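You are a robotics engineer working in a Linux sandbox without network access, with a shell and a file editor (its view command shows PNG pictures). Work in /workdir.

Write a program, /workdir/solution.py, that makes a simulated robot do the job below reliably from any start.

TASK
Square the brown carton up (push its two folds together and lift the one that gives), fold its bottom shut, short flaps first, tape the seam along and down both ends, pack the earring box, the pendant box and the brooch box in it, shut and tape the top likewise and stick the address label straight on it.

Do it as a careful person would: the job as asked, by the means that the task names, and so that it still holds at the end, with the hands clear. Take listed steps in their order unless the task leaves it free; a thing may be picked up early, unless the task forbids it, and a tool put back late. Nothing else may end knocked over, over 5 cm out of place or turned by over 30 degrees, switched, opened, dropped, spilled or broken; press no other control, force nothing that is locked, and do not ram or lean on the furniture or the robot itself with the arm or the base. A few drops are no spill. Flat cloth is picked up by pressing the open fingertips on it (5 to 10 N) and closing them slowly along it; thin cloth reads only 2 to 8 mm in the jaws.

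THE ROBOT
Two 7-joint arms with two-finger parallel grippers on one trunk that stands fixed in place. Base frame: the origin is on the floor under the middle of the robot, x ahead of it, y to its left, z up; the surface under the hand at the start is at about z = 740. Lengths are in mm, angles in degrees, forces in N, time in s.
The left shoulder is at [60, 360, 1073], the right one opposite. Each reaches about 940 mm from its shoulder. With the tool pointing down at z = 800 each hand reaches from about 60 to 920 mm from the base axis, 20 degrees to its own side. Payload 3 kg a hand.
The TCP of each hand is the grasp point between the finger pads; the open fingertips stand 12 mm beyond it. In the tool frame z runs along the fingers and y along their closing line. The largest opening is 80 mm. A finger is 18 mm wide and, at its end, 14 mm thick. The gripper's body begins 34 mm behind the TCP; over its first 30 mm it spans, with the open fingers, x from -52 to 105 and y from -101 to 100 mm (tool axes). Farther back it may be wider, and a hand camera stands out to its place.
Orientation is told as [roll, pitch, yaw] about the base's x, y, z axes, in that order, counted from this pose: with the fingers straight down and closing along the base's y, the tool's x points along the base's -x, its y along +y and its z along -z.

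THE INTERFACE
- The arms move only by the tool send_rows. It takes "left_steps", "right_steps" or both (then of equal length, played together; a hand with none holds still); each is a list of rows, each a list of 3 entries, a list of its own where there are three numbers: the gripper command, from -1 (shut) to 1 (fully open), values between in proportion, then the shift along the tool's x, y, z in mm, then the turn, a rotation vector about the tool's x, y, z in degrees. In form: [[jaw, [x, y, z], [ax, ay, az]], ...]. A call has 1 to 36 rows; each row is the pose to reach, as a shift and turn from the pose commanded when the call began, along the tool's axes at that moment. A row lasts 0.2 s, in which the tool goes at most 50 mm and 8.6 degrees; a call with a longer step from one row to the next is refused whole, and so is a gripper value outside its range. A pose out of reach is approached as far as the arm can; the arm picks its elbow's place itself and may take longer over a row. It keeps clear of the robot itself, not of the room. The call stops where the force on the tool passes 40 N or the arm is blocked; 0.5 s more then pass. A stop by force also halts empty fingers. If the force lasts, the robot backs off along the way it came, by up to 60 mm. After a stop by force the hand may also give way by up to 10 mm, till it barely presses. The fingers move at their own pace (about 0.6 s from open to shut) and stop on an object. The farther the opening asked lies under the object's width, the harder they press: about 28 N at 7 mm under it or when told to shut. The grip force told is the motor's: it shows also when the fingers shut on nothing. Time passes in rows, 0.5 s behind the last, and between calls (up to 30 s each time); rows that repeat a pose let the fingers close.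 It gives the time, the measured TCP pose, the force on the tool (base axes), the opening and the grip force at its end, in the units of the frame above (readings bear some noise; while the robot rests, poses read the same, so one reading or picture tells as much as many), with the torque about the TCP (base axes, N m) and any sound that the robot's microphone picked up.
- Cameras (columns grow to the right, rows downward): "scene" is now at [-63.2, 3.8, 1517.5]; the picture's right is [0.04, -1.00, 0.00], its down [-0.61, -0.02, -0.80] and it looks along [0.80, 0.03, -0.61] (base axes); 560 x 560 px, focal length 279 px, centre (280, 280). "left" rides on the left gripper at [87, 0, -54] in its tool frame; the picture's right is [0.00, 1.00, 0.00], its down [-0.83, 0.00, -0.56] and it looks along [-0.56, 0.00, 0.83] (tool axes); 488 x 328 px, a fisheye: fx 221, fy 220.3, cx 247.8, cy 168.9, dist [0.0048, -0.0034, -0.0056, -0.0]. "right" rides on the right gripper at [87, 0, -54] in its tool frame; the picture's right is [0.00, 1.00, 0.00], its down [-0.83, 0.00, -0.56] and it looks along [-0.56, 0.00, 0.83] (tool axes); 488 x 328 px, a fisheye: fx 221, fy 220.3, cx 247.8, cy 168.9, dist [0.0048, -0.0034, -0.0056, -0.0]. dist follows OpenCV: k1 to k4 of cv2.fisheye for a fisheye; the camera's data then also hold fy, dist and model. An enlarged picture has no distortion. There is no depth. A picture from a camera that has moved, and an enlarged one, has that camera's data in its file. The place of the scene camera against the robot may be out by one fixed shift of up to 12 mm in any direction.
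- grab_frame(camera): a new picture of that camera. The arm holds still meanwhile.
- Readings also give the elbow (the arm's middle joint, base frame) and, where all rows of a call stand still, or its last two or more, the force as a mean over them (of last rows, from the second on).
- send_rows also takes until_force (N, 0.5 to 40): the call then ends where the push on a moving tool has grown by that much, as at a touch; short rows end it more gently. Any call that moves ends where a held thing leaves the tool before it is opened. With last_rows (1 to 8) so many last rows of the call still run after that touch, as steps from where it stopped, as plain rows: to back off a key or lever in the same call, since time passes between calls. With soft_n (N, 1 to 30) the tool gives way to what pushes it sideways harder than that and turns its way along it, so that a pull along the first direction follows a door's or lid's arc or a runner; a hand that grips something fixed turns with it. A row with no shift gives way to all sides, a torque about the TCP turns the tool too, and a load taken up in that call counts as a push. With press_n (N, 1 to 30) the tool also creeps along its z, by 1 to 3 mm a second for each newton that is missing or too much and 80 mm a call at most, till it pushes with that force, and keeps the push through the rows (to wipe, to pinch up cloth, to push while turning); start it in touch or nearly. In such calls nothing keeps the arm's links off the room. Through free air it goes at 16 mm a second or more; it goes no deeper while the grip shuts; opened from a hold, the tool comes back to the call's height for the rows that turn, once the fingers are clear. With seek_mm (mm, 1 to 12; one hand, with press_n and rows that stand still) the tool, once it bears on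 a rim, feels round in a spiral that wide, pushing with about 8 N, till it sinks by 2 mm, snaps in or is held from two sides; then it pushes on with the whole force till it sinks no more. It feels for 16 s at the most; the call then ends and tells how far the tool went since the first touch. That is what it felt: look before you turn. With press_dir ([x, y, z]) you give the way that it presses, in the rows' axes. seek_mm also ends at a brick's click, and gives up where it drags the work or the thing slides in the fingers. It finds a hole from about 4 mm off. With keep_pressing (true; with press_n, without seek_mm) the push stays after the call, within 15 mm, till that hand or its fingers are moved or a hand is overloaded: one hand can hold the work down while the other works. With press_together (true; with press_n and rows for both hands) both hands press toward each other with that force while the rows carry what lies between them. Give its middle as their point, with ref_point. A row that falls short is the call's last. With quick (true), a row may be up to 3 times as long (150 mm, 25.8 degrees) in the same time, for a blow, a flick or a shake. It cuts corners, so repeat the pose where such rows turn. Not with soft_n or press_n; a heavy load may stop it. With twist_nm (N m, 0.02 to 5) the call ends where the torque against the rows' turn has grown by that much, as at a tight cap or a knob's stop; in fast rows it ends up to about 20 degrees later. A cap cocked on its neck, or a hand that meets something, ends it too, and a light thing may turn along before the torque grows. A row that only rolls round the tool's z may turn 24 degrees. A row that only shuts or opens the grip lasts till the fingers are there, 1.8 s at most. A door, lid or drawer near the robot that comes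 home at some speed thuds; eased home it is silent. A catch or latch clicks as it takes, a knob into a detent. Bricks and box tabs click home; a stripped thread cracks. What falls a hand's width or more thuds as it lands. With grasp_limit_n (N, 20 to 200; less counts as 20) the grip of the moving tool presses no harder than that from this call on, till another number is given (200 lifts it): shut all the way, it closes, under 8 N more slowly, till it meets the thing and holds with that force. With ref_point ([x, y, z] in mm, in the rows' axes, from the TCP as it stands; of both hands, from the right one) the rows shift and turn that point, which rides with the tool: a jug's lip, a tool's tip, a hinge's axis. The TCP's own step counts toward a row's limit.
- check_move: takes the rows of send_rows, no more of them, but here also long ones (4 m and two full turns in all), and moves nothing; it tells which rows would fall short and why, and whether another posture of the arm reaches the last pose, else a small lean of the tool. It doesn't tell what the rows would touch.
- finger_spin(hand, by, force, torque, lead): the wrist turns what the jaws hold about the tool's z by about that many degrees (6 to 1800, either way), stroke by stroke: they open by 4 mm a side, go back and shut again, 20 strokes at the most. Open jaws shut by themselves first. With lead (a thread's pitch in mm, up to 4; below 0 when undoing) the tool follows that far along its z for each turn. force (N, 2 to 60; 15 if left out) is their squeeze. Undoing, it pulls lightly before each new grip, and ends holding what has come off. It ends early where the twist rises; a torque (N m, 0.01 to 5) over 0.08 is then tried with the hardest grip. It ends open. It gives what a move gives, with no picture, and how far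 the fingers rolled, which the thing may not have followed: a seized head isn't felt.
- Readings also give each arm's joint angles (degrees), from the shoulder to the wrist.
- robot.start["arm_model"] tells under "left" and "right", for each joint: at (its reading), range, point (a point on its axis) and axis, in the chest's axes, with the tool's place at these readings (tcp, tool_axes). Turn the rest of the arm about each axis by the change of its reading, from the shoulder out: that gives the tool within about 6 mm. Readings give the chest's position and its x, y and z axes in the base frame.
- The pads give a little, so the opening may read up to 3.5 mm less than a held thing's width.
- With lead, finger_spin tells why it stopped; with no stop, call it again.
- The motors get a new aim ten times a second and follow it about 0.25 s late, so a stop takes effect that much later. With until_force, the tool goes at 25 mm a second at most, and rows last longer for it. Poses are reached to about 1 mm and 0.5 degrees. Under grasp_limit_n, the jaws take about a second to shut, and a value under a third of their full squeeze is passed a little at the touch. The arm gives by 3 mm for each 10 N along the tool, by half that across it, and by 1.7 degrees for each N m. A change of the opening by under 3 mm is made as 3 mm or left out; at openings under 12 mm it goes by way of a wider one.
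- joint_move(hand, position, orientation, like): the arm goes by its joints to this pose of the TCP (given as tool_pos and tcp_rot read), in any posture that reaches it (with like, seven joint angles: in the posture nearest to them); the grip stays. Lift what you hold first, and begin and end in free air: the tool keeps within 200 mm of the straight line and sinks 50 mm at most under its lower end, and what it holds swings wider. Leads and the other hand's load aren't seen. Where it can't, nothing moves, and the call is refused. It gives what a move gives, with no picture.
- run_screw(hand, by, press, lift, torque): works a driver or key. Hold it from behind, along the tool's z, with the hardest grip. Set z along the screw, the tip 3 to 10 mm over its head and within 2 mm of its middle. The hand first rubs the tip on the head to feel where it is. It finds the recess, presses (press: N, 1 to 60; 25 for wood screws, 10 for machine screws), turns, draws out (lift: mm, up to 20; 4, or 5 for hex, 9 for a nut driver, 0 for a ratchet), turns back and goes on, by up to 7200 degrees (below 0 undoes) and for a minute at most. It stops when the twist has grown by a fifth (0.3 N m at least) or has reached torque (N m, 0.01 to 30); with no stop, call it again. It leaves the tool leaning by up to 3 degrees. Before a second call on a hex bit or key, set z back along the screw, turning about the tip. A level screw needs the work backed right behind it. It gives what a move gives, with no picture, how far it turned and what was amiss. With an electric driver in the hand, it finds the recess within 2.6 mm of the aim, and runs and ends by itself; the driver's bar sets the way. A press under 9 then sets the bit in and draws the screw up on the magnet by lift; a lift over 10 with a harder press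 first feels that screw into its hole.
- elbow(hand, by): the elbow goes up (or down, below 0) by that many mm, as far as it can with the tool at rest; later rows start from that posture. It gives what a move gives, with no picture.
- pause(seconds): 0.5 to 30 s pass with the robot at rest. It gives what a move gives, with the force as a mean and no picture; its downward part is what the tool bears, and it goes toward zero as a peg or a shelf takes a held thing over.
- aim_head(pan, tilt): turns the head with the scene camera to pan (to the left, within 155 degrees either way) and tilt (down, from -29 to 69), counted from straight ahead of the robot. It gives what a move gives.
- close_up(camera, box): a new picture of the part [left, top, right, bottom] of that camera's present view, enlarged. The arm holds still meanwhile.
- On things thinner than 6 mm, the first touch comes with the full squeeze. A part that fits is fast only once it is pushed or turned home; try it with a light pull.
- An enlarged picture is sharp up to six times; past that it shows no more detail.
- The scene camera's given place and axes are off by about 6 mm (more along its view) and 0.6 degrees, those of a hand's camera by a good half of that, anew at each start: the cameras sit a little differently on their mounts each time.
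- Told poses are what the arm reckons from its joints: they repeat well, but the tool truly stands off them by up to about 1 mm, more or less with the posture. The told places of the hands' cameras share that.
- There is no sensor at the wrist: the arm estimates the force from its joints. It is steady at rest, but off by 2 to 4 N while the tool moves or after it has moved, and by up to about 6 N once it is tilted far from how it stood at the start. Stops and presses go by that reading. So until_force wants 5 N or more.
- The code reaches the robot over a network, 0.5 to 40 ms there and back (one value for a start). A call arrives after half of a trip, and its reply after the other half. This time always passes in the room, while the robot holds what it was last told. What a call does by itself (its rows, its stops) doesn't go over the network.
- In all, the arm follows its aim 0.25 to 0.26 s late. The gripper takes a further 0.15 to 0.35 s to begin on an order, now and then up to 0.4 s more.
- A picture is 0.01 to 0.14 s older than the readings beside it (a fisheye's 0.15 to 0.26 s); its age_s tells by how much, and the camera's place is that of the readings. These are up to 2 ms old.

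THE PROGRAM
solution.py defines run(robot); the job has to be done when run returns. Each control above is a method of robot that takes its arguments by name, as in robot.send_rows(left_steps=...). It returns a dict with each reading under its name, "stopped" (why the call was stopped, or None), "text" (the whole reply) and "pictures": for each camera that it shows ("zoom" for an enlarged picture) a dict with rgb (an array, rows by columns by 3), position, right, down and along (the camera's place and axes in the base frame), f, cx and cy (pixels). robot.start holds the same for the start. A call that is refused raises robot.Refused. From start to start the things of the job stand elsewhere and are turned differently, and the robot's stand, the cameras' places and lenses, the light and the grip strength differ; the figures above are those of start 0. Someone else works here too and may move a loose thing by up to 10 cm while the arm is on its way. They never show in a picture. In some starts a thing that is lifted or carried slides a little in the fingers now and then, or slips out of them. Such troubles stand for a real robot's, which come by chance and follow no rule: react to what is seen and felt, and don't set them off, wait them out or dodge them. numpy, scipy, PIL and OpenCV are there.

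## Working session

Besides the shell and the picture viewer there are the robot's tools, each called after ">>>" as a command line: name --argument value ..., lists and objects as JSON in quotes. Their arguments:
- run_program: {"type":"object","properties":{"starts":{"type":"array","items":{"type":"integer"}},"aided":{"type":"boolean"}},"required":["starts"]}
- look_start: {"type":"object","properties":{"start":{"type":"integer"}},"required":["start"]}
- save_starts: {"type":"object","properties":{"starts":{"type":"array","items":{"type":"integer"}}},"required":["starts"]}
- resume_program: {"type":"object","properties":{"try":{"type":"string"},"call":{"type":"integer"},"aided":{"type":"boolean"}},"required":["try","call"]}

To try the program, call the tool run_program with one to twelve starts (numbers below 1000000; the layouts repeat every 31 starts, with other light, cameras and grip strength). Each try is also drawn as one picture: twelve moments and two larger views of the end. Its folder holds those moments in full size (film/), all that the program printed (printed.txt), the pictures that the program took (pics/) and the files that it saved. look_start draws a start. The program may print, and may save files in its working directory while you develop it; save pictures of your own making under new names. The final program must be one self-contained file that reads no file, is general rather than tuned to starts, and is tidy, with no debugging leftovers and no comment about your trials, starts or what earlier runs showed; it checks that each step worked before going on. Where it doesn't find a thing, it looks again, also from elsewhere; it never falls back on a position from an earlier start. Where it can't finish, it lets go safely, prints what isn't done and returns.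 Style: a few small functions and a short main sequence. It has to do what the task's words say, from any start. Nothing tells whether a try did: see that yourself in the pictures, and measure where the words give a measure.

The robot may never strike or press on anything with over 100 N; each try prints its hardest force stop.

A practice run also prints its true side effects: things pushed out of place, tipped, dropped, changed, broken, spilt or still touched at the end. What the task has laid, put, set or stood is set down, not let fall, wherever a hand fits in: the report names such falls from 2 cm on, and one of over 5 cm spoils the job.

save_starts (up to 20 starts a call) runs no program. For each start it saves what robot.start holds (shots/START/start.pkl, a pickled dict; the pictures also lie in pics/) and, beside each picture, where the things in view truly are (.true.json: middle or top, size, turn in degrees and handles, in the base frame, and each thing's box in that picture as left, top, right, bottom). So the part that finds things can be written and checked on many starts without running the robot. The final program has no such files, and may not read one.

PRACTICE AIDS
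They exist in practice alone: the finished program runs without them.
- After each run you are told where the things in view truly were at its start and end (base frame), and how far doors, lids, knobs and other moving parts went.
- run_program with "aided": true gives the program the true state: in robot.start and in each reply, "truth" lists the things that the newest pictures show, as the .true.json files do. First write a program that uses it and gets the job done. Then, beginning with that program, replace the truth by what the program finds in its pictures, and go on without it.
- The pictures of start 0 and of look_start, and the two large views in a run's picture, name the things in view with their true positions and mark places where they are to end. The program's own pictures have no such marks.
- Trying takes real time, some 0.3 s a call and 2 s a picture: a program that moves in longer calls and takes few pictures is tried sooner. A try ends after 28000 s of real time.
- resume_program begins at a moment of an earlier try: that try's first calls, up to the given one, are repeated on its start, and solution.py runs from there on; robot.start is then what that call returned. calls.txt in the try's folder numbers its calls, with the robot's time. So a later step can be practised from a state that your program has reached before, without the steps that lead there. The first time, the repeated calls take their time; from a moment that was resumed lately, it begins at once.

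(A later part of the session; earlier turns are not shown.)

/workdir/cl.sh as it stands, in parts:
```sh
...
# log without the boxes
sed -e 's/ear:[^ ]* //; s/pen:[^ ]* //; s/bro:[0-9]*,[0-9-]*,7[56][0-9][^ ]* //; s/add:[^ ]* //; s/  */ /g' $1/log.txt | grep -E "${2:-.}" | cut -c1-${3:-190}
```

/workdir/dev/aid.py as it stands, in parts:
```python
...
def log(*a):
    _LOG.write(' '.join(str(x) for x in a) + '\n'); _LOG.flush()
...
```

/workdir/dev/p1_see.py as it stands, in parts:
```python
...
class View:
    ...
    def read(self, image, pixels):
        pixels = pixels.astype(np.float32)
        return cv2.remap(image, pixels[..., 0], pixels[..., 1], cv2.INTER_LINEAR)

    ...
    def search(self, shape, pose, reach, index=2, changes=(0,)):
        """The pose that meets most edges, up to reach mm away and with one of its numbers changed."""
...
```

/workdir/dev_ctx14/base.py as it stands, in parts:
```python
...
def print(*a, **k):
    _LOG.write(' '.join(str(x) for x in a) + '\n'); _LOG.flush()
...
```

```bash
cd /workdir && cat dev/p1_see.py
```

```text
# ------------------------------------------------------------------ shapes

def block(centre, half, R=np.eye(3)):
    """A cuboid as one array: its three axes, its middle and its half sizes."""
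    return np.vstack([np.transpose(R), centre, half])


def moved(blocks, R, to):
    blocks = np.array(blocks)
    blocks[:, :4] = blocks[:, :4] @ R.T
    blocks[:, 3] += to
    return blocks


def within(blocks, points):
    """Each point in the axes of each block."""
    return np.einsum('bij,pbj->pbi', blocks[:, :3], points[:, None] - blocks[:, 3])


def distance(blocks, points):
    """From each point to each block, below 0 inside."""
    beyond = np.abs(within(blocks, points)) - blocks[:, 4]
    return np.linalg.norm(np.maximum(beyond, 0), axis=2) + np.minimum(beyond.max(axis=2), 0)


def hidden(blocks, points, eye):
    """Whether a block stands between each point and the eye."""
    start = within(blocks, points)
    way = within(blocks, eye[None]) - start + 1e-9
    ends = (np.multiply.outer([-1, 1], blocks[:, 4] - .2)[:, None] - start) / way
    enter, leave = ends.min(axis=0).max(axis=2), ends.max(axis=0).min(axis=2)
    return ((enter < leave) & (leave > 0) & (enter < 1)).any(axis=1)


def edge_samples(blocks, step):
    """Points on the free edges: the block's number, then in its axes the place, the edge's way and two faces."""
    samples, eye = [], np.eye(3)
    for n, half in enumerate(blocks[:, 4]):
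        for k in np.flatnonzero(half > 10):
            spots = np.linspace(-1, 1, max(3, int(2 * half[k] / step))) * (1 - 4 / half[k])
            samples += [[[n] * 3, np.roll([t, a, b], k) * half, eye[k], eye[k - 2] * a, eye[k - 1] * b]
                        for a, b, t in product((-1, 1), (-1, 1), spots)]
    samples = np.array(samples)
    return samples[(distance(blocks, on_blocks(blocks, samples)[0]) < .8).sum(axis=1) == 1]


def on_blocks(blocks, samples):
    """The samples' places, ways and faces in the base frame."""
    own = blocks[samples[:, 0, 0].astype(int)]
    points, *ways = np.einsum('pki,pij->kpj', samples[:, 1:], own[:, :3])
    return points + own[:, 3], *ways


def sleeve(angle, upper, lower):
    """Walls and flaps of the carton about its middle, the seam along x and the flaps' angles from open."""
    side = heading(angle) * 2 * HALF_WIDTH
    corners = [vec(-HALF_LENGTH, -HALF_WIDTH, 0), vec(HALF_LENGTH, -HALF_WIDTH, 0)]
    corners += [corners[1] + side, corners[0] + side, corners[0]]
    blocks = []
    for n, (p, q) in enumerate(zip(corners, corners[1:])):
        along, half = unit(q - p), np.linalg.norm(q - p) / 2
        out, height = np.cross(along, UP), HALF_HEIGHT - 3.9 * (n % 2)
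        middle = (p + q + out * CARD) / 2
        blocks.append(block(middle, (half, CARD / 2, height), np.c_[along, out, UP]))
        for end, fold in ((UP, upper[n]), (-UP, lower)):
            way = end * cos(fold) - out * sin(fold)
            blocks.append(block(middle + end * height + way * FLAP / 2, (half - SLOT, CARD / 2, FLAP / 2),
                                np.c_[along, np.cross(way, along), way]))
    return blocks


def lying_shape(x, y, yaw, angle=2):
    O, X, Y = place(x, y, yaw)
    return moved(sleeve(angle, [0] * 4, 0), np.c_[X, UP, -Y], O + UP * (HALF_WIDTH + CARD))


def standing_shape(rim, x, y, yaw, skew, *flaps):
    """With how far it is out of square, and the angles of its four upper flaps unless they are shut."""
    blocks = sleeve(90 - skew, flaps or [90] * 4, 0 if rim == RIM_BOTTOM_UP else 90)
    return moved(blocks, turn(UP, yaw), vec(x, y, rim - HALF_HEIGHT) - heading(yaw) * HALF_WIDTH * sin(skew))


def carton_shape(carton, angles):
    (x, y, z), yaw = carton.O, bearing(carton.X)
    return lying_shape(x, y, yaw, *angles) if z == TABLE else standing_shape(z, x, y, yaw, 0, *angles)


def cuboid_shape(size, top, x, y, yaw):
    return block(vec(x, y, top - size[2] / 2), np.divide(size, 2), turn(UP, yaw))[None]


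def box_form(name):
    """The box's shape as a function of its x, y and yaw."""
    return partial(cuboid_shape, BOXES[name], TABLE + BOXES[name][2])


def hand_shape(pose):
    fingers = [block((0, s * (pose.jaw / 2 + half), z), (9, half, length))
               for s in (-1, 1) for half, z, length in ((7, -2, 14), (12, -25, 9))]
    body = [block((0, 0, -49), (22, 101, 15)), block((0, 0, -82), (31, 101, 18)),
            block((-41, 0, -61), (11, 25, 19)), block((62, 0, -66), (43, 14, 18)), block((0, 0, -180), (48, 48, 80))]
    return moved(fingers + body, pose.R, pose.p)


# ----------------------------------------------------------------- cameras

class View:
    """A picture, with the error of its camera's mount (mm and degrees, in the mount's axes)."""

    def __init__(self, picture, error, hand=None):
        self.picture, self.error, self.maps = picture, error, {}
        self.eye = vec(*picture['position'])
        self.mount = hand.R if hand else np.eye(3)
        self.screen = hand_shape(hand)[:5] + np.outer([0, 0, 0, 0, 1], [2, 2, 2]) if hand else None
        self.rgb = picture['rgb'].astype(np.float32)
        tone = cv2.GaussianBlur(np.log(self.rgb + 20), (0, 0), .9)
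        self.slopes = [cv2.Sobel(tone, cv2.CV_32F, 1 - k, k) / 8 for k in (0, 1)]

    def project(self, points, error=None):
        error, pic = self.error if error is None else error, self.picture
        twist = Rotation.from_rotvec(self.mount @ error[3:], degrees=True).as_matrix()
        seen = (points - self.eye - self.mount @ error[:3]) @ twist @ np.c_[pic['right'], pic['down'], pic['along']]
        off = np.hypot(seen[..., 0], seen[..., 1]) + 1e-9
        if pic.get('model') == 'fisheye':
            angle = np.arctan2(off, seen[..., 2])
            radius = angle * np.polyval([*pic['dist'][::-1], 1], np.minimum(angle, 1.4) ** 2)
        else:
            radius = off / np.maximum(seen[..., 2], 1)
        return (seen[..., :2] * (radius / off)[..., None] * [pic['f'], pic.get('fy', pic['f'])]
                + [pic['cx'] - .5, pic['cy'] - .5])

    def read(self, image, pixels):
        pixels = pixels.astype(np.float32)
        return cv2.remap(image, pixels[..., 0], pixels[..., 1], cv2.INTER_LINEAR)

    def visible(self, blocks, samples):
        """The samples in view, their pixels, their normals, and 1 or -1 where those lead onto or off a lit top."""
        points, ways, one, other = on_blocks(blocks, samples)
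        pixels = self.project(points)
        inside = ((pixels > 4) & (pixels < np.subtract(self.rgb.shape[1::-1], 5))).all(axis=1)
        inside &= ~hidden(blocks if self.screen is None else np.vstack([blocks, self.screen]), points, self.eye)
        normals = (self.project(points + ways) - pixels)[:, ::-1] * [1, -1]
        normals /= np.linalg.norm(normals, axis=1, keepdims=True) + 1e-9
        inwards = -other * (one[:, 2:] > .8) - one * (other[:, 2:] > .8)
        lit = np.sign(((self.project(points + inwards) - pixels) * normals).sum(axis=1))
        return samples[inside], pixels[inside], normals[inside], lit[inside]

    def scale(self, point):
        """Pixels to a mm at that point."""
        return self.picture['f'] / np.linalg.norm(point - self.eye)

    def colours(self, points):
        return self.read(self.rgb, self.project(points))

    def plan(self, z, corner, size):
        """The picture as seen from above on the plane z, a pixel to a mm, rows along x."""
        return self.colours(np.dstack([*np.indices(size), np.zeros(size)]) + vec(*corner, z))

    def edge_strength(self, pixels, normals, lit):
        """From 0 to 1: how clear an edge with each normal is at that row of pixels."""
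        dx, dy = (self.read(slope, pixels) for slope in self.slopes)
        nx, ny = normals.T[:, :, None, None]
        across, along = dx * nx + dy * ny, dx * ny - dy * nx
        clear = np.maximum(np.linalg.norm(across, axis=2) - np.linalg.norm(along, axis=2), 0)
        clear *= across.sum(axis=2) * lit[:, None] >= 0
        return clear / (clear + .05)

    def edge_maps(self, blur):
        """Edge strengths for normals 15 degrees apart, widened by blur pixels."""
        if blur not in self.maps:
            pixels = np.dstack(np.indices(self.rgb.shape[:2])[::-1])
            maps = (self.edge_strength(pixels, heading(a)[None, :2], vec(1)) for a in range(0, 360, 15))
            self.maps[blur] = np.array([cv2.GaussianBlur(cv2.dilate(m, np.ones((blur,) * 2)), (0, 0), blur / 3)
                                        for m in maps])
        return self.maps[blur]

    def search(self, shape, pose, reach, index=2, changes=(0,)):
        """The pose that meets most edges, up to reach mm away and with one of its numbers changed."""
        step = np.clip(reach / 10, 2, 6)
        grid = np.array([(x, y, 0) for x, y in product(np.arange(-reach, reach + 1, step), repeat=2)])
        maps, best = self.edge_maps(int(step * self.scale(vec(*pose[:2], TABLE)) / 2) * 2 + 1), (-np.inf, pose)
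        for change in changes:
            tried = pose + np.eye(len(pose))[index] * change
            blocks = shape(*tried)
            samples, _, normals, lit = self.visible(blocks, edge_samples(blocks, 14))
            pixels = self.project(on_blocks(blocks, samples)[0] + grid[:, None]).round().astype(int)
            u, v = np.clip(pixels, 0, np.subtract(self.rgb.shape[1::-1], 1)).transpose(2, 0, 1)
            way = np.round(bearing(normals.T) / 15).astype(int) % 24
            strength = np.maximum(maps[way, v, u] * (lit >= 0), maps[way - 12, v, u] * (lit <= 0))
            score = (strength - .3) @ (1 + abs(lit))
            if score.max() > best[0]:
                best = score.max(), np.r_[tried[:2] + grid[score.argmax(), :2], tried[2:]]
        return best[1]

    def match(self, blocks, reach):
        """Pairs each visible edge sample with the likeliest edge of the picture within reach mm."""
        samples, pixels, normals, lit = self.visible(blocks, edge_samples(blocks, 7))
        if not len(samples):
            return Match(samples, pixels, normals, lit, lit, lit)
        span = max(2., reach * self.scale(blocks[0, 3]))
        offsets = np.arange(-span, span + .1, .25)
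        line = pixels[:, None] + normals[:, None] * offsets[:, None]
        tangents = (normals[:, ::-1] * [1, -1])[:, None]
        strength = np.mean([self.edge_strength(line + tangents * k, normals, lit) for k in (-2, 0, 2)], axis=0)
        strength = cv2.GaussianBlur(strength, (7, 1), 0)
        peaks = np.zeros_like(strength)
        peaks[:, 1:-1] = strength[:, 1:-1] * (strength[:, 1:-1] >= np.maximum(strength[:, :-2], strength[:, 2:]))
        pick = np.arange(len(samples)), (peaks * np.exp(-(offsets / span) ** 2)).argmax(axis=1)
        off = offsets[pick[1]] / span
        return Match(samples, line[pick], normals, peaks[pick] * (1 + abs(lit)) / np.sqrt(1 + (2.5 * off) ** 2),
                     (peaks[pick] > .25) & (abs(off) < .7), lit != 0)


def refine(shape, pose, views, errors=(), tops=1):
    """Fits a shape's pose, and the given camera errors, to the views' edges.

    Also gives the share of edges that are met, in which those of lit tops count tops times.
    """
    n, first = len(pose), np.concatenate([pose, *errors])
    usual = np.r_[pose, np.zeros(6 * len(errors))]
    spread = np.r_[[20, 20, 10], [6] * (n - 3), [6, 6, 6, .4, .4, .4] * len(errors)]

    def unpack(values):
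        for k, error in enumerate(errors):
            error[:] = values[n + 6 * k:n + 6 * k + 6]
        return shape(*values[:n])

    def misses(values):
        blocks = unpack(values)
        return np.concatenate([(values - usual) / spread] + [
            ((view.project(on_blocks(blocks, m.samples)[0]) - m.pixels) * m.normals).sum(axis=1) * m.weight / 2
            for view, m in zip(views, matches)])
    values = first
    for reach in (8, 8, 6, 4, 3, 2, 2):
        matches = [view.match(unpack(values), reach) for view in views]
        values = least_squares(misses, values, x_scale=spread, max_nfev=3).x
    unpack(values)
    met, worth = np.hstack([(m.met, np.where(m.lit, tops, 1)) for m in matches])
    return values[:n], met @ worth / max(worth.sum(), 20 * tops)


def tint(rgb):
    """Red over green and green over blue, which shade does not change."""
    return -np.diff(np.log(rgb + 2), axis=-1)


def peaks(image, count, least):
    """The highest places of an image, at least 30 pixels apart."""
    image, least = image.copy(), max(least, image.max() / 3)
    for _ in range(count):
        peak = np.unravel_index(image.argmax(), image.shape)
        if image[peak] > least:
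            yield np.array(peak, float)
        cv2.circle(image, (int(peak[1]), int(peak[0])), 30, -9, -1)


# ------------------------------------------------------------------ seeing

class Eyes:
    """Finds things with the three cameras. The arms are parked when a search begins."""

    def __init__(self, arms):
        self.arms, self.robot = arms, arms.robot
        self.errors = {camera: np.zeros(6) for camera in ('scene', LEFT, RIGHT)}
        self.wide = View(self.robot.start['pictures']['scene'], self.errors['scene'])
        self.table = None
        self.feeder = np.empty((0, 5, 3))

    def head(self, point, radius):
        half = radius * self.wide.scale(point)
        middle = np.clip(self.wide.project(point), half, len(self.wide.rgb) - half - 1)
        box = np.r_[middle - half, middle + half].round().astype(int).tolist()
        return View(self.robot.close_up(camera='scene', box=box)['pictures']['zoom'], self.errors['scene'])

    def hand(self, hand):
        self.arms.now.update(self.robot.pause(seconds=.5))
        picture = self.robot.grab_frame(camera=hand)['pictures'][hand]
        return View(picture, self.errors[hand], self.arms.measured(hand, self.arms.width(hand)))

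    def looks(self, point, radius):
        """Views of a place: from the head, then from a free hand above it."""
        yield self.head(point, radius)
        hand = LEFT if point[1] > -100 or self.arms.holding[RIGHT] else RIGHT
        for x, y in ((540, 30), (620, 150)):
            if not self.arms.holding[hand]:
                self.arms.travel({hand: Pose(vec(x, point[1] + SIDE[hand] * y, 1060), DOWN, 80)}, 1040)
                view = self.hand(hand)
                self.arms.park(hand)
                yield view

    def calibrate(self, flat):
        """Finds the errors of the cameras' mounts from several views of the flat carton."""
        x, y, _ = flat.O + flat.X * 75
        stations = {RIGHT: [(x - 60, y, 970, 180, 0), (x, y - 80, 970, -90, 0), (x - 30, y + 60, 930, 110, 0)],
                    LEFT: [(x - 130, max(y + 130, -90), 990, 180, 15), (x - 60, max(y + 200, -70), 970, 100, 20)]}
        views = []
        for hand, stops in stations.items():
            for *p, camera, lean in stops:
                self.arms.travel({hand: Pose(vec(*p), axes(leaning(-EY, lean), heading(camera)), 80)}, 970)
                views.append(self.hand(hand))
            self.arms.park(hand)
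        views.append(self.head(vec(x, y, TABLE), 270))
        for error in self.errors.values():
            error[:] = 0
        seen = [view.search(lying_shape, vec(*flat.O[:2], bearing(flat.X)), 40, 2, (-2, 0, 2)) for view in views]
        pose = np.median(seen[:-1], axis=0)
        self.errors['scene'][:2] = pose[:2] - seen[-1][:2]
        pose, share = refine(lying_shape, pose, views, self.errors.values())
        return share > .75 and np.ptp(seen[:-1], axis=0).max() < 25

    def lying(self, guess, last):
        """The carton on its front wall and the angle of its short walls, which was last."""
        searches = [(20, range(-4, 5, 2), range(2, 100, 3))]
        searches += [(150, range(-39, 40, 3), [angle]) for angle in (*last, *range(77, 0, -15))]
        for view in self.looks(guess.O + guess.X * 60 + UP * 40, 330):
            for reach, turns, angles in searches:
                pose = view.search(lying_shape, vec(*guess.O[:2], bearing(guess.X), 0), 20, 3, angles)
                pose = view.search(lying_shape, pose, reach, 2, turns)
                pose = view.search(lying_shape, pose, 14, 3, [a for a in range(-9, 10) if pose[3] + a > 0])
                pose, share = refine(lying_shape, pose, [view])
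                if share > .6:
                    return place(*pose[:3]), pose[3:]
        raise Failed('the lying carton is not to be seen')

    def standing(self, guess, flaps):
        """The standing carton and the angles of its upper flaps, which are expected near flaps."""
        shape = partial(standing_shape, guess.O[2])
        for view in self.looks(guess.O - UP * 40, 230):
            for reach, turns, swing in ((20, range(-6, 7, 2), 20), (120, range(-90, 91, 4), 90)):
                pose = view.search(shape, vec(*guess.O[:2], bearing(guess.X), 0, *flaps), reach, 2, turns)
                for k in range(4, len(pose)):
                    pose = view.search(shape, pose, 0, k, [a for a in range(-swing, swing + 1, 5) if pose[k] + a < 105])
                fits = [refine(shape, view.search(shape, pose, 10, 2, [change]), [view]) for change in (-3, 0, 3)]
                pose, share = max(fits, key=lambda fit: fit[1])
                if share > .55:
                    return place(*pose[:3], guess.O[2]), pose[4:]
        raise Failed('the standing carton is not to be seen')

    def taped(self, carton):
        """Whether tape covers the whole seam and goes at least 30 mm down the near end."""
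        O, X, Y = carton
        view = self.head(O - UP * 40, 230)

        def covered(start, way, distances):
            line = start + UP * 2 + np.outer(distances, way)
            redness = tint(view.colours(line + np.multiply.outer([-60, -9, 9, 60], Y)[:, None])).sum(axis=2)
            return np.mean(redness[1:3].min(axis=0) - redness[[0, 3]].mean(axis=0) > .3) > .9
        return covered(O, X, range(-100, 101, 5)) and covered(O - X * (HALF_LENGTH + CARD), -UP, range(10, 34, 2))

    def find_table(self):
        """The near and the left edge of the table."""
        plan = self.head(vec(680, 150, TABLE), 400).plan(TABLE, (470, -50), (450, 570))
        tone = np.log(cv2.GaussianBlur(plan, (0, 0), 1.5) + 20)
        front = 4 + int(np.quantile((tone[8:200, :220] - tone[:192, :220]).mean(axis=2), .25, axis=1).argmax())
        steps = np.quantile(np.linalg.norm(tone[front:, 208:] - tone[front:, 200:-8], axis=2), .15, axis=0)
        self.table = Table(470 + front, 154 + int(np.argmax(steps > steps.max() / 2)))

    def paleness(self, view, top):
        """The table from above at that height, 1 where something is lighter and less brown than the wood.

        Also gives the x and y of its corner.
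        """
        corner, size = vec(self.table.front, -280), (450, self.table.left + 262)
        wood = view.plan(TABLE, corner + (20, 280), (320, size[1] - 280)).reshape(-1, 3)
        wood = np.median(wood[wood.any(axis=1)], axis=0)
        plan = cv2.GaussianBlur(view.plan(top, corner, size), (0, 0), 1.5)
        pale = (plan[..., 1] > 1.15 * wood[1]) & (tint(plan).sum(axis=2) < tint(wood).sum() - .15)
        pale[:, -1] = False
        narrow = cv2.morphologyEx(pale.astype(np.float32), cv2.MORPH_TOPHAT, np.ones((1, 150)))     # not the placard
        return narrow, corner

    def boxes_in(self, view, names):
        """The named boxes that a view shows, told apart by how their edges fit the pale patches."""
        (pale, corner), fits, found = self.paleness(view, TABLE + 30), [], {}
        inner, outer = (cv2.blur(pale, (k, k), borderType=cv2.BORDER_CONSTANT)[:360] for k in (34, 156))
        for peak, name in product(peaks(inner - outer, 7, .2), names):
            pose = view.search(box_form(name), vec(*corner + peak, 0), 20, 2, range(0, 180, 6))
            pose, share = refine(box_form(name), pose, [view], tops=3)
            if not hidden(self.feeder, vec(*pose[:2], TABLE + 30)[None], view.eye)[0]:
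                colour = view.read(inner, (pose[:2] - corner)[None, None, ::-1])[0, 0]
                fits.append((share * min(1, 2 * colour), name, pose))
        for share, name, pose in sorted(fits, key=lambda fit: -fit[0]):
            if share > .7 and name not in found and all(np.hypot(*(pose - at)[:2]) > 42 for at in found.values()):
                found[name] = pose
        return found

    def boxes(self, names):
        """The x, y and yaw of each named box on the table."""
        found = {}
        for view in self.looks(vec(720, 100, TABLE), 360):
            found = {**self.boxes_in(view, names), **found}
            if len(found) == len(names):
                return {name: found[name] for name in names}
        raise Failed('not to be seen: ' + ', '.join(name for name in names if name not in found))

    def box_below(self, hand, name, guess):
        """A box as the hand that is about to take it sees it."""
        view, shape = self.hand(hand), box_form(name)
        pose, share = refine(shape, view.search(shape, guess, 12, 2, range(-8, 9, 2)), [view], tops=3)
        check(share > .66, f'the {name} is no longer where it was')
        return pose

    def label(self):
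        """The label on its feeder, X pointing away from the end that overhangs, or None."""
        shape = partial(cuboid_shape, LABEL, FEEDER_TOP)
        for view in self.looks(vec(820, 120, FEEDER_TOP), 280):
            pale, corner = self.paleness(view, FEEDER_TOP)
            for outline in cv2.findContours(pale.astype(np.uint8), cv2.RETR_EXTERNAL, cv2.CHAIN_APPROX_NONE)[0]:
                patch = cv2.moments(outline)
                if .9 < patch['m00'] / np.prod(LABEL[:2]) < 1.25:
                    middle = corner + vec(patch['m01'], patch['m10']) / patch['m00']
                    pose, share = refine(shape, view.search(shape, vec(*middle, 0), 4, 2, range(-60, 61, 2)), [view])
                    if share > .65:
                        self.feeder = feeder_shape(place(*pose, FEEDER_TOP))
                        return place(*pose, FEEDER_TOP)
        return None

    def label_on(self, carton):
        """The label on the carton's left flap, or None."""
        middle = carton.O + carton.Y * 35 + UP * 2
        view, shape = self.head(middle, 150), partial(cuboid_shape, LABEL, middle[2])
        pose = view.search(shape, vec(*middle[:2], bearing(carton.X)), 40, 2, range(-30, 31, 2))
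        pose, share = refine(shape, pose, [view])
        return place(*pose, middle[2]) if share > .75 else None

    def gun_below(self):
        """From the right hand: where to take the lying tape gun, X pointing to its roller, or None."""
        view, corner, parts = self.hand(RIGHT), vec(480, -800), {}
        for part, z in (('handle', 785), ('hub', 798)):
            r, g, b = view.plan(z, corner, (540, 650)).transpose(2, 0, 1)
            red = ((r > 1.7 * g) & (r - g > 3 * abs(g - b)) & (r > 50)).astype(np.uint8)
            count, numbers = cv2.connectedComponents(cv2.morphologyEx(red, cv2.MORPH_OPEN, np.ones((5, 5))))
            for blob in sorted((np.argwhere(numbers == k) + corner for k in range(1, count)), key=len):
                if len(blob) > 600:
                    spread, ways = np.linalg.eigh(np.cov(blob.T))
                    if (spread[1] > 5 * spread[0]) == (part == 'handle'):
                        parts[part] = vec(*blob.mean(axis=0), 0), vec(*ways[:, 1], 0)
        if len(parts) < 2:
            return None
        (middle, along), (hub, _) = parts['handle'], parts['hub']
        along *= np.sign((hub - middle) @ along)
        ahead, aside = (hub - middle) @ along, np.cross(along, hub - middle)[2]
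        if not (90 < ahead < 150 and 10 < aside < 40):      # as it would be with the gun upside down
            return None
        return Place(middle + along * (ahead - 60) + UP * 769, along, np.cross(UP, along))

    def gun(self):
        """The tape gun; the right hand ends above it."""
        for x, y in ((680, -550), (640, -450), (640, -650), (760, -500), (760, -380)):
            self.arms.travel({RIGHT: Pose(vec(x, y, 1020), DOWN, 52)}, 1020)
            gun = self.gun_below()
            for _ in range(4 if gun else 0):
                self.arms.move({RIGHT: Pose(vec(min(gun.O[0] + 20, 760), gun.O[1], 970), axes(-UP, -gun.X), 52)})
                last, gun = gun, self.gun_below()
                if not gun:
                    break
                if np.linalg.norm(gun.O - last.O) < 15:
                    return gun
        raise Failed('the tape gun is not to be seen')
```

```bash
cd /workdir && sed -n 366,450p runs/092_start211/log.txt | cut -c1-235 | sed 's/add:[^ ]*//; s/red:[^ ]*//' | grep -v "park:3\|grip:5"
```

```text
== #505 ('pendant box',) t=853 04:38:03
   see #506 s pendant box [690 338   2]  err [ 1.7 -0.1  0.2]
   see #506 s brooch box [626 271  90]  err [ 0.8 -0.3  0.2]
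   plan [0, 0]
#507 take_box:2 lF[0 2 1]w75 rF[-1 1 0]w80 Bt=-47 Ft=-47 Lw=88 bro:720,-20,793/-92/90 ear:633,-21,759/-2/0 pen:688,338,754/-88/0 bro:625,271,756/90/0     
   see #509 l pendant box [687 337   2] 0.96 err [-1.2 -0.6  0.3]
#510 take:2 lF[0 2 0]w75 rF[0 1 0]w80 Bt=-47 Ft=-47 Lw=88 bro:720,-20,793/-92/90 ear:633,-21,759/-2/0 pen:688,338,754/-88/0 bro:625,271,756/90/0     
#511 take:3 lF[0 3 -1]w75 rF[0 1 0]w80 Bt=-47 Ft=-47 Lw=88 bro:720,-20,793/-92/90 ear:633,-21,759/-2/0 pen:688,338,754/-88/0 bro:625,271,756/90/0     
#513 take:6 lF[0 3 -3]w51g10 rF[0 1 0]w80 Bt=-47 Ft=-47 Lw=88 bro:720,-20,793/-92/90 ear:633,-21,759/-2/0 pen:688,338,769/-88/0 bro:625,271,756/90/0     
#514 pack:8 lF[1 2 -3]w51g10 rF[0 0 2]w80 Bt=-47 Ft=-47 Lw=88 bro:720,-20,793/-92/90 ear:633,-21,759/-2/0 pen:688,338,959/-88/0 bro:625,271,756/90/0     
   see #515 s standing [644 -21 -92 -48   2 -49   0] 0.68,0.84,0.84 err [ 1.1 -3.8  0.4]
#516 lower_in:7 lF[0 1 -1]w51g10 rF[1 1 0]w80 Bt=-47 Ft=-47 Lw=88 bro:720,-20,793/-92/90 ear:633,-21,759/-2/0 pen:631,-20,896/88/0 bro:625,271,756/90/0    
#517 lower_in:8 lF[-1 0 -2]w51g10 rF[1 1 0]w80 Bt=-47 Ft=-47 Lw=88 bro:720,-20,793/-92/90 ear:633,-21,759/-2/0 pen:631,-21,811/89/0 bro:625,271,756/90/0    
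#518 lower_in:9 lF[-2 0 -2]w51g10 rF[1 1 0]w80 Bt=-47 Ft=-47 Lw=88 bro:720,-20,792/-92/90 ear:633,-21,759/-2/0 pen:631,-20,788/89/0 bro:625,271,756/90/0    
#520 lower_in:11 lF[0 1 -4]w66 rF[1 1 0]w80 Bt=-47 Ft=-47 Lw=88 bro:720,-20,793/-92/90 ear:633,-21,759/-2/0 pen:631,-20,788/89/0 bro:625,271,756/90/0    
   see #522 s standing [644 -21 -92 -48   2 -49   0] 0.69,0.88,0.87 err [ 1.2 -3.7  0.4]
== #522 ('brooch box',) t=898 04:38:54
   see #523 s brooch box [626 271  90]  err [ 0.8 -0.3  0.1]
   plan [0]
#524 take_box:2 lF[-1 1 -1]w66 rF[1 1 -1]w80 Bt=-47 Ft=-47 Lw=88 bro:720,-20,793/-92/90 ear:633,-21,759/-2/0 pen:631,-20,788/89/0 bro:625,271,756/90/0    
   see #526 l brooch box [624 269  90] 0.96 err [-0.9 -2.  -0.2]
#527 take:2 lF[0 1 -1]w66 rF[1 0 -1]w80 Bt=-47 Ft=-47 Lw=88 bro:720,-20,793/-92/90 ear:633,-21,759/-2/0 pen:631,-20,788/89/0 bro:625,271,756/90/0    
#528 take:3 lF[0 1 0]w66 rF[1 0 -1]w80 Bt=-47 Ft=-47 Lw=88 bro:720,-20,793/-92/90 ear:633,-21,759/-2/0 pen:631,-20,788/89/0 bro:625,271,756/90/0    
#530 take:6 lF[1 0 -4]w44g10 rF[1 0 -1]w80 Bt=-47 Ft=-47 Lw=88 bro:720,-20,793/-92/90 ear:633,-21,759/-2/0 pen:631,-20,788/89/0 bro:623,271,770/90/0    
#531 pack:8 lF[1 1 -4]w44g10 rF[1 1 -1]w80 Bt=-47 Ft=-47 Lw=88 bro:720,-20,793/-92/90 ear:633,-21,759/-2/0 pen:631,-20,788/89/0 bro:623,270,960/90/0    
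   see #532 s standing [644 -21 -92 -48   2 -49   4] 0.67,0.82,0.80 err [ 1.1 -3.5  0.4]
#533 lower_in:7 lF[-1 0 -2]w44g10 rF[-1 1 -1]w80 Bt=-47 Ft=-47 Lw=88 bro:720,-20,793/-92/90 ear:633,-21,759/-2/0 pen:631,-20,788/89/0 bro:633,-21,898/178/0    
#534 lower_in:8 lF[0 0 -2]w44g10 rF[-1 1 -1]w80 Bt=-47 Ft=-47 Lw=88 bro:720,-20,793/-92/90 ear:633,-21,759/-2/0 pen:631,-20,788/89/0 bro:633,-20,841/179/0    
#535 lower_in:9 lF[1 0 -1]w44g10 rF[-1 1 -1]w80 Bt=-47 Ft=-47 Lw=88 bro:720,-20,792/-92/90 ear:633,-21,759/-2/0 pen:631,-20,788/89/0 bro:633,-20,818/179/0    
#537 lower_in:11 lF[0 -1 -2]w60 rF[-1 1 -1]w80 Bt=-47 Ft=-47 Lw=88 bro:720,-20,793/-92/90 ear:633,-21,759/-2/0 pen:631,-20,788/89/0 bro:632,-20,818/179/0    
   see #539 s standing [644 -21 -92 -48   2 -49   4] 0.66,0.82,0.83 err [ 1.1 -3.9  0.3]
== #539 shut_short_flaps t=936 04:39:38
#540 fold_short_flaps:8 lF[-1 1 -2]w64 rF[-2 -1 0]w64 Bt=-47 Ft=-47 Lw=88 bro:720,-20,793/-92/90 ear:633,-21,759/-2/0 pen:631,-20,788/89/0 bro:632,-20,818/179/0    
#541 fold_short_flaps:9 lF[0 0 -2]w64 rF[-3 -3 -2]w64 Bt=-47 Ft=-47 Lw=88 bro:720,-20,793/-92/90 ear:633,-21,759/-2/0 pen:631,-20,788/89/0 bro:632,-20,818/179/0    
#543 fold_short_flaps:10 lF[-1 -5 1]w65 rF[-1 3 0]w64 Bt=-47 Lt=169 Lw=88 Rt=158 bro:721,-25,792/-92/90 ear:634,-25,759/-2/0 pen:631,-24,788/89/0 bro:633,-24,818/179/0    
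#544 fold_short_flaps:11 lF[-1 0 -2]w64 rF[-3 0 -2]w64 Bt=-47 Lt=89 Lw=88 Rt=83 bro:720,-23,792/-91/90 ear:633,-23,759/-2/0 pen:631,-23,788/89/0 bro:632,-22,818/179/0    
#545 fold_short_flaps:12 lF[-1 1 -3]w64 rF[-2 -1 -3]w64 Bt=-47 Ft=-47 Lt=89 Lw=88 Rt=83 bro:720,-23,792/-91/90 ear:633,-23,759/-2/0 pen:631,-23,788/89/0 bro:632,-22,818/179/0    
   see #547 s standing [644 -24 -92 -48  82 -49  90] 0.95,0.93,0.93 err [ 1.1 -1.8 -0.7]
== #547 turn_seam_ahead t=961 04:40:01
#548 swivel:8 lF[-1 1 1]w72 rF[0 -1 0]w79 Bt=-47 Ft=-47 Lt=89 Lw=88 Rt=83 bro:720,-23,792/-91/90 ear:633,-23,759/-2/0 pen:631,-23,788/89/0 bro:632,-22,818/179/0    
#549 swivel:9 lF[0 0 0]w72 rF[0 0 -1]w79 Bt=-47 Lt=89 Lw=88 Rt=83 bro:720,-23,792/-91/90 ear:633,-23,759/-2/0 pen:631,-23,788/89/0 bro:632,-22,818/179/0    
#551 swivel:15 lF[-3 4 4]w3g35 rF[-1 0 -1]w79 Bt=-31 Lt=89 Lw=88 Rt=82 bro:667,-212,792/167/90 ear:683,-129,759/-103/0 pen:684,-127,788/-13/0 bro:684,-129,818/77/0    
#553 swivel:17 lF[0 -1 -3]w72 rF[-1 0 -1]w79 Bt=-36 Ft=-46 Lt=89 Lw=88 Rt=82 bro:667,-212,792/167/90 ear:684,-129,759/-103/0 pen:684,-127,788/-13/0 bro:684,-129,818/77/0    
   see #556 s standing [ 682 -137  -13  -47   90  -33   83] 0.82,0.82,0.79 err [-2.   0.  -0.1]
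== #556 shut_long_flaps t=993 04:40:33
#557 fold_long_flaps:7 lF[-1 -2 -2]w69 rF[-2 -2 -2]w70 Bt=-36 Ft=-46 Lt=89 Lw=88 Rt=82 bro:667,-212,792/167/90 ear:684,-129,759/-103/0 pen:684,-127,788/-13/0 bro:684,-129,818/77/0    
#558 fold_long_flaps:8 lF[0 -2 -2]w69 rF[-3 -1 -2]w70 Bt=-36 Ft=-46 Lt=89 Lw=88 Rt=82 bro:667,-212,792/167/90 ear:684,-129,759/-103/0 pen:684,-127,788/-13/0 bro:684,-129,818/77/0    
#559 fold_long_flaps:9 lF[1 4 -2]w69 rF[-4 -4 3]w70 Bt=14 Ft=39 Lt=89 Lw=88 Rt=84 bro:669,-225,792/167/90 ear:686,-142,759/-103/0 pen:687,-140,788/-13/0 bro:687,-142,818/77/0    STOP stopped in row 26 (right hand):
TROUBLE a move was stopped: stopped in row 26 (right hand): the force on the tool passed its limit at 40 N (the readings are from after the stop); the commanded pose is now the measured one lF[1 4 -2]w69 rF[-4 -4 3]w70 Bt=14 Ft=39 Lt=8
#562 let_go:6 lF[0 0 -2]w69 rF[-2 1 -2]w80 Bt=8 Ft=6 Lt=89 Lw=88 Rt=83 bro:665,-232,792/167/90 ear:683,-148,759/-104/0 pen:684,-146,788/-13/0 bro:684,-149,818/76/0    
#564 let_go:6 lF[-1 -2 -3]w80 rF[-2 1 -2]w80 Ft=7 Lt=89 Lw=88 Rt=82 bro:665,-234,793/167/90 ear:682,-150,759/-104/0 pen:683,-148,788/-13/0 bro:683,-151,818/77/0    
   see #569 s standing [ 681 -160  -14  -92   89   -5   84] 0.51,0.53,0.53,0.63,0.63,0.64 err [-1.1 -0.5 -0.7]
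#570 fold_long_flaps:7 lF[0 0 -3]w70 rF[-3 -2 -2]w71 Ft=5 Lt=89 Lw=88 Rt=82 bro:665,-234,793/167/90 ear:682,-150,759/-104/0 pen:683,-148,788/-13/0 bro:683,-151,818/77/0     
#571 fold_long_flaps:8 lF[0 1 -2]w70 rF[-3 -1 -2]w71 Ft=5 Lt=89 Lw=88 Rt=82 bro:665,-234,793/167/90 ear:682,-150,759/-104/0 pen:683,-148,788/-13/0 bro:683,-151,818/77/0    
#573 fold_long_flaps:9 lF[-1 3 6]w70 rF[-5 -9 8]w70 Bt=88 Ft=87 Lt=89 Lw=88 Rt=89 bro:664,-241,792/167/90 ear:681,-157,758/-104/0 pen:682,-155,787/-13/0 bro:682,-158,817/77/0    
#574 fold_long_flaps:10 lF[-1 -1 -2]w70 rF[-1 -1 -2]w68 Bt=40 Ft=41 Lt=89 Lw=88 Rt=87 bro:663,-240,792/167/90 ear:680,-156,759/-104/0 pen:681,-154,787/-13/0 bro:681,-157,817/77/0    
#575 fold_long_flaps:11 lF[-1 -2 -3]w70 rF[-1 -1 -2]w68 Bt=40 Ft=41 Lt=89 Lw=88 Rt=87 bro:663,-240,792/167/90 ear:680,-156,759/-104/0 pen:681,-154,787/-13/0 bro:681,-157,817/77/0    
   see #577 s standing [ 679 -165  -13   41   89   41   74] 0.86,0.86,0.86 err [-0.9  0.2 -0.3]
== #577 tape t=1053 04:41:33
   taped False
#579 gun:3 lF[0 0 -1]w79 rF[0 1 0]w52 Ft=41 Lt=89 Lw=88 Rt=87 bro:663,-240,792/167/90 ear:680,-156,759/-104/0 pen:681,-154,787/-13/0 bro:681,-157,817/77/0     
   see #581 r red tape gun [ 773 -524    7]  err [-0.4 -2.3  0.5]
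#582 gun:6 lF[0 0 -2]w79 rF[-1 1 -1]w52 Bt=40 Ft=41 Lt=89 Lw=88 Rt=87 bro:663,-240,792/167/90 ear:680,-156,759/-104/0 pen:681,-154,787/-13/0 bro:681,-157,817/77/0     
   see #584 r red tape gun [ 773 -525    7]  err [ 0.2 -3.2 -0.4]
#585 take:2 lF[1 0 -1]w79 rF[0 1 1]w45 Bt=40 Ft=41 Lt=89 Lw=88 Rt=87 bro:663,-240,792/167/90 ear:680,-156,759/-104/0 pen:681,-154,787/-13/0 bro:681,-157,817/77/0     
#586 take:3 lF[0 0 -1]w79 rF[-1 -1 -1]w45 Ft=41 Lt=89 Lw=88 Rt=87 bro:663,-240,792/167/90 ear:680,-156,759/-104/0 pen:681,-154,787/-13/0 bro:681,-157,817/77/0     
#588 take:6 lF[0 1 -1]w79 rF[-1 0 -4]w22g35 Ft=41 Lt=89 Lw=88 Rt=87 bro:663,-240,792/167/90 ear:680,-156,759/-104/0 pen:681,-154,787/-13/0 bro:681,-157,817/77/0     
   see #589 s standing [ 679 -165  -13   41   89   41   63] 0.86,0.86,0.85 err [-1.1  0.3 -0.4]
#590 hold_long_flaps:7 lF[0 0 -1]w79 rF[0 1 -6]w22g35 Bt=40 Ft=41 Lt=89 Rt=87 bro:663,-240,792/167/90 ear:680,-156,759/-104/0 pen:681,-154,787/-13/0 bro:681,-157,817/77/0     
```

```bash
cd /workdir && cat > dev/t36.py <<'EOF'
import re, glob
for f in sorted(glob.glob('runs/0[89]*_start*/log.txt')):
    L = open(f).read().split('\n'); out = []
    for i, l in enumerate(L):
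        if 'fold_long_flaps:8' in l:
            g = dict(re.findall(r'\b([LR][tb])=(-?\d+)', l))
            nxt = L[i + 1]
            out.append('%s%s' % (','.join(k + v for k, v in g.items()), ' STOP' * ('STOP' in nxt)))
    if out: print(f.split('/')[1][:3] + f.split('/')[1][9:], ' | '.join(out))
EOF
python3 dev/t36.py | column -c 200
```

```text
bash: column: command not found
Exception ignored on flushing sys.stdout:
BrokenPipeError: [Errno 32] Broken pipe
```

```bash
cd /workdir && cat > dev/t36.py <<'EOF'
import re, glob
for f in sorted(glob.glob('runs/0[89]*_start*/log.txt')):
    L = open(f).read().split('\n'); out = []
    for i, l in enumerate(L):
        if 'fold_short_flaps:10' in l:
            g = re.findall(r'\b([LR][tb])=(-?\d+)', l); h = re.findall(r'\b([LR][tb])=(-?\d+)', L[i + 2])
            err = [x for x in L[:i] if 'standing' in x][-1].split('err')[-1].replace(' ', ',').replace(',,', ',')
            out.append('%s>%s %s' % ('/'.join(v for k, v in g), '/'.join(v for k, v in h), err.strip(',') if g and g[0][0][1] == 't' else ''))
        if 'fold_long_flaps:9' in l and 'STOP' in l: out.append('STOP')
    if out: print(f.split('/')[1][1:3] + '_' + f.split('/')[1][9:], ' | '.join(out))
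EOF
python3 dev/t36.py
```

```text
83_157 166/164>88/87  | 164/166>86/88 [-0.2,-1.9,0.1]
83_158 167/164>87  | 162/166>85/88 [,1.3,-2.4,-0.6]
83_159 166/164>88/87  | 165/163>87/86 [,1.1,-2.5,-0.,]
83_161 166/165>87/87  | 162/167>85/88 [,1.9,-1.2,-0.6]
83_162 163/167>85  | 160/167>84/88 [,1.2,-0.6,-0.7]
83_163 166/164>88  | 168/159>89/84 [,1.5,-3.1,-0.9]
83_164 168/160>87  | 164/163>87/86 [,0.1,-1.7,-0.2]
83_165 168/163>86  | 167/163>88/86 [,0.2,-3.7,-0.1]
83_166 166/163>88/86  | 167/164>88/87 [-0.,-0.7,-0.6]
83_168 167/162>88/86  | 162/168>85/89 [,1.6,-2.5,-0.2]
83_169 166/168>87  | 164/167>87/88 [-0.1,-2.1,-0.4]
83_171 165/166>87/88 
84_171 168/165>87  | 165/166>87/88 [,0.4,-2.6,-0.2]
84_172 163/166>86/88  | 163/166>86/87 [,1.3,-0.9,-0.4]
84_173 164/165>87/87  | 163/168>86/88 [,1.2,-2.7,-0.3]
84_174 166/165>88/87  | 168/161>89/85 [,0.2,-1.6,-0.4]
84_175 164/167>  | 164/167>86/88 [-0.2,-2.4,-0.,]
84_176 165/164>86/87  | 163/167>85/88 [,0.1,-2.3,-0.3]
84_177 165/164>87/87  | 165/164>87/87 [-0.2,-2.3,-0.4]
84_178 165/166>87/87  | 168/160>88/84 [-0.5,-1.5,-0.3]
84_179 166/166>88/87  | 167/163>88/86 [,0.5,-1.7,-0.3]
84_180 167/164>86  | 166/163>88/86 [,0.2,-2.8,-0.5]
84_181 166/163>87/86  | 165/169>86/90 [,0.1,-2.5,0.2]
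84_182 166/163>88/86  | 162/166>86/88 [,1.,-1.8,-0.3]
86_193 163/165>86/87  | 162/166>86/87 [,0.7,-0.6,-0.9]
86_194 109/115>110/103  | 109/115>111/59  | 167/167>  | 166/164>88/86 [,0.8,-1.3,-0.8]
86_195 166/165>87/87  | 163/167>86/88 [,0.3,-1.9,-0.3]
86_196 164/168>86  | 166/162>87/86 [,1.6,-2.8,-0.4]
86_197 109/112>109/101  | 109/112>109/57  | 166/168>87  | 163/167>86/88 [,0.6,-3.,-0.3]
86_200 163/165>86/88  | 108/113>109/102 [,1.1,-1.2,-0.3] | 108/113>110/57 [,1.1,-1.2,-0.3] | 168/166>89/88 [,0.7,-1.6,0.3]
86_202 165/168>87  | 164/167>86/89 [,0.9,-1.9,-0.2]
86_203 167/168>  | 165/166>87/87 [-0.4,-1.4,-0.3]
86_204 166/164>88/86  | 166/164>88/87 [,0.9,-2.6,-0.2]
86_205 168/164>86  | 166/165>88/87 [,0.9,-3.,-0.9]
86_206 167/163>86  | 168/164>89/86 [,1.1,-2.8,-0.8]
92_207 164/167>86  | 166/164>88/86 [,0.6,-3.,-0.5]
92_208 163/165>86/87  | 160/165>84/87 [,1.3,-1.,-0.6]
92_209 164/168>87  | 165/168>87/89 [-1.6,-2.1,0.2]
92_210 165/165>87/87  | 165/163>87/86 [,0.4,-2.3,-0.6]
92_211 166/164>88/86  | 169/158>89/83 [,1.1,-3.9,0.3] | STOP
92_212 164/167>87/88  | 159/168>84/89 [,0.3,-1.7,-0.1]
92_213 165/164>87/86  | 165/165>87/87 [-0.4,-2.,-0.3]
92_214 164/166>87/88  | 165/164>87/87 [,0.,-1.3,-0.6]
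92_215 164/167>86  | 161/166>85/88 [,0.7,-1.4,-0.8]
92_216 165/166>87  | 168/158>89/83 [-0.1,-1.6,-0.4]
92_217 164/168>87  | 163/167>86/89 [-0.,-3.6,-0.1]
92_218 167/164>88/87  | 163/167>86/88 [,0.1,-3.2,-0.1]
```

```bash
cd /workdir && cat > dev/t37.py <<'EOF'
import re, glob
res = []
for f in sorted(glob.glob('runs/0[89]*_start*/log.txt')):
    L = open(f).read().split('\n')
    for i, l in enumerate(L):
        if 'fold_short_flaps:12' in l:
            h = [int(v) for k, v in re.findall(r'\b([LR][tb])=(-?\d+)', l)]
            s = next((x for x in L[i:i+6] if 'standing' in x), None)
            if s and 'NONE' not in s:
                a = list(map(int, re.search(r'\[(.*?)\]', s)[1].split()))
                res.append((min(h + [89]), min(a[4], a[6]), 't' if 't=' in l else 'b'))
import collections
d = collections.defaultdict(list)
for t, s, k in res: d[k, t].append(s)
for k in sorted(d): print(k, sorted(d[k]))
EOF
python3 dev/t37.py
```

```text
('b', 85) [86]
('b', 86) [86, 86, 86, 87, 87, 87, 87, 87, 87, 87, 87, 87, 87, 87, 87, 87, 87, 88, 88]
('b', 87) [87, 87, 87, 87, 87, 88, 88, 88, 88, 88, 88, 88, 88, 88, 88, 88, 88, 88, 88, 88, 88, 89, 89]
('b', 88) [89]
('b', 89) [90, 90, 90]
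('t', 83) [82, 84]
('t', 84) [84, 84, 85, 85, 85]
('t', 85) [85, 86, 86, 86, 86, 87]
('t', 86) [85, 85, 86, 86, 86, 86, 86, 87, 87, 87, 87, 87, 87, 87, 87, 87, 87, 87, 87, 87, 88, 88]
('t', 87) [86, 86, 87, 87, 87, 87, 87, 88, 88, 88]
('t', 88) [87]
```

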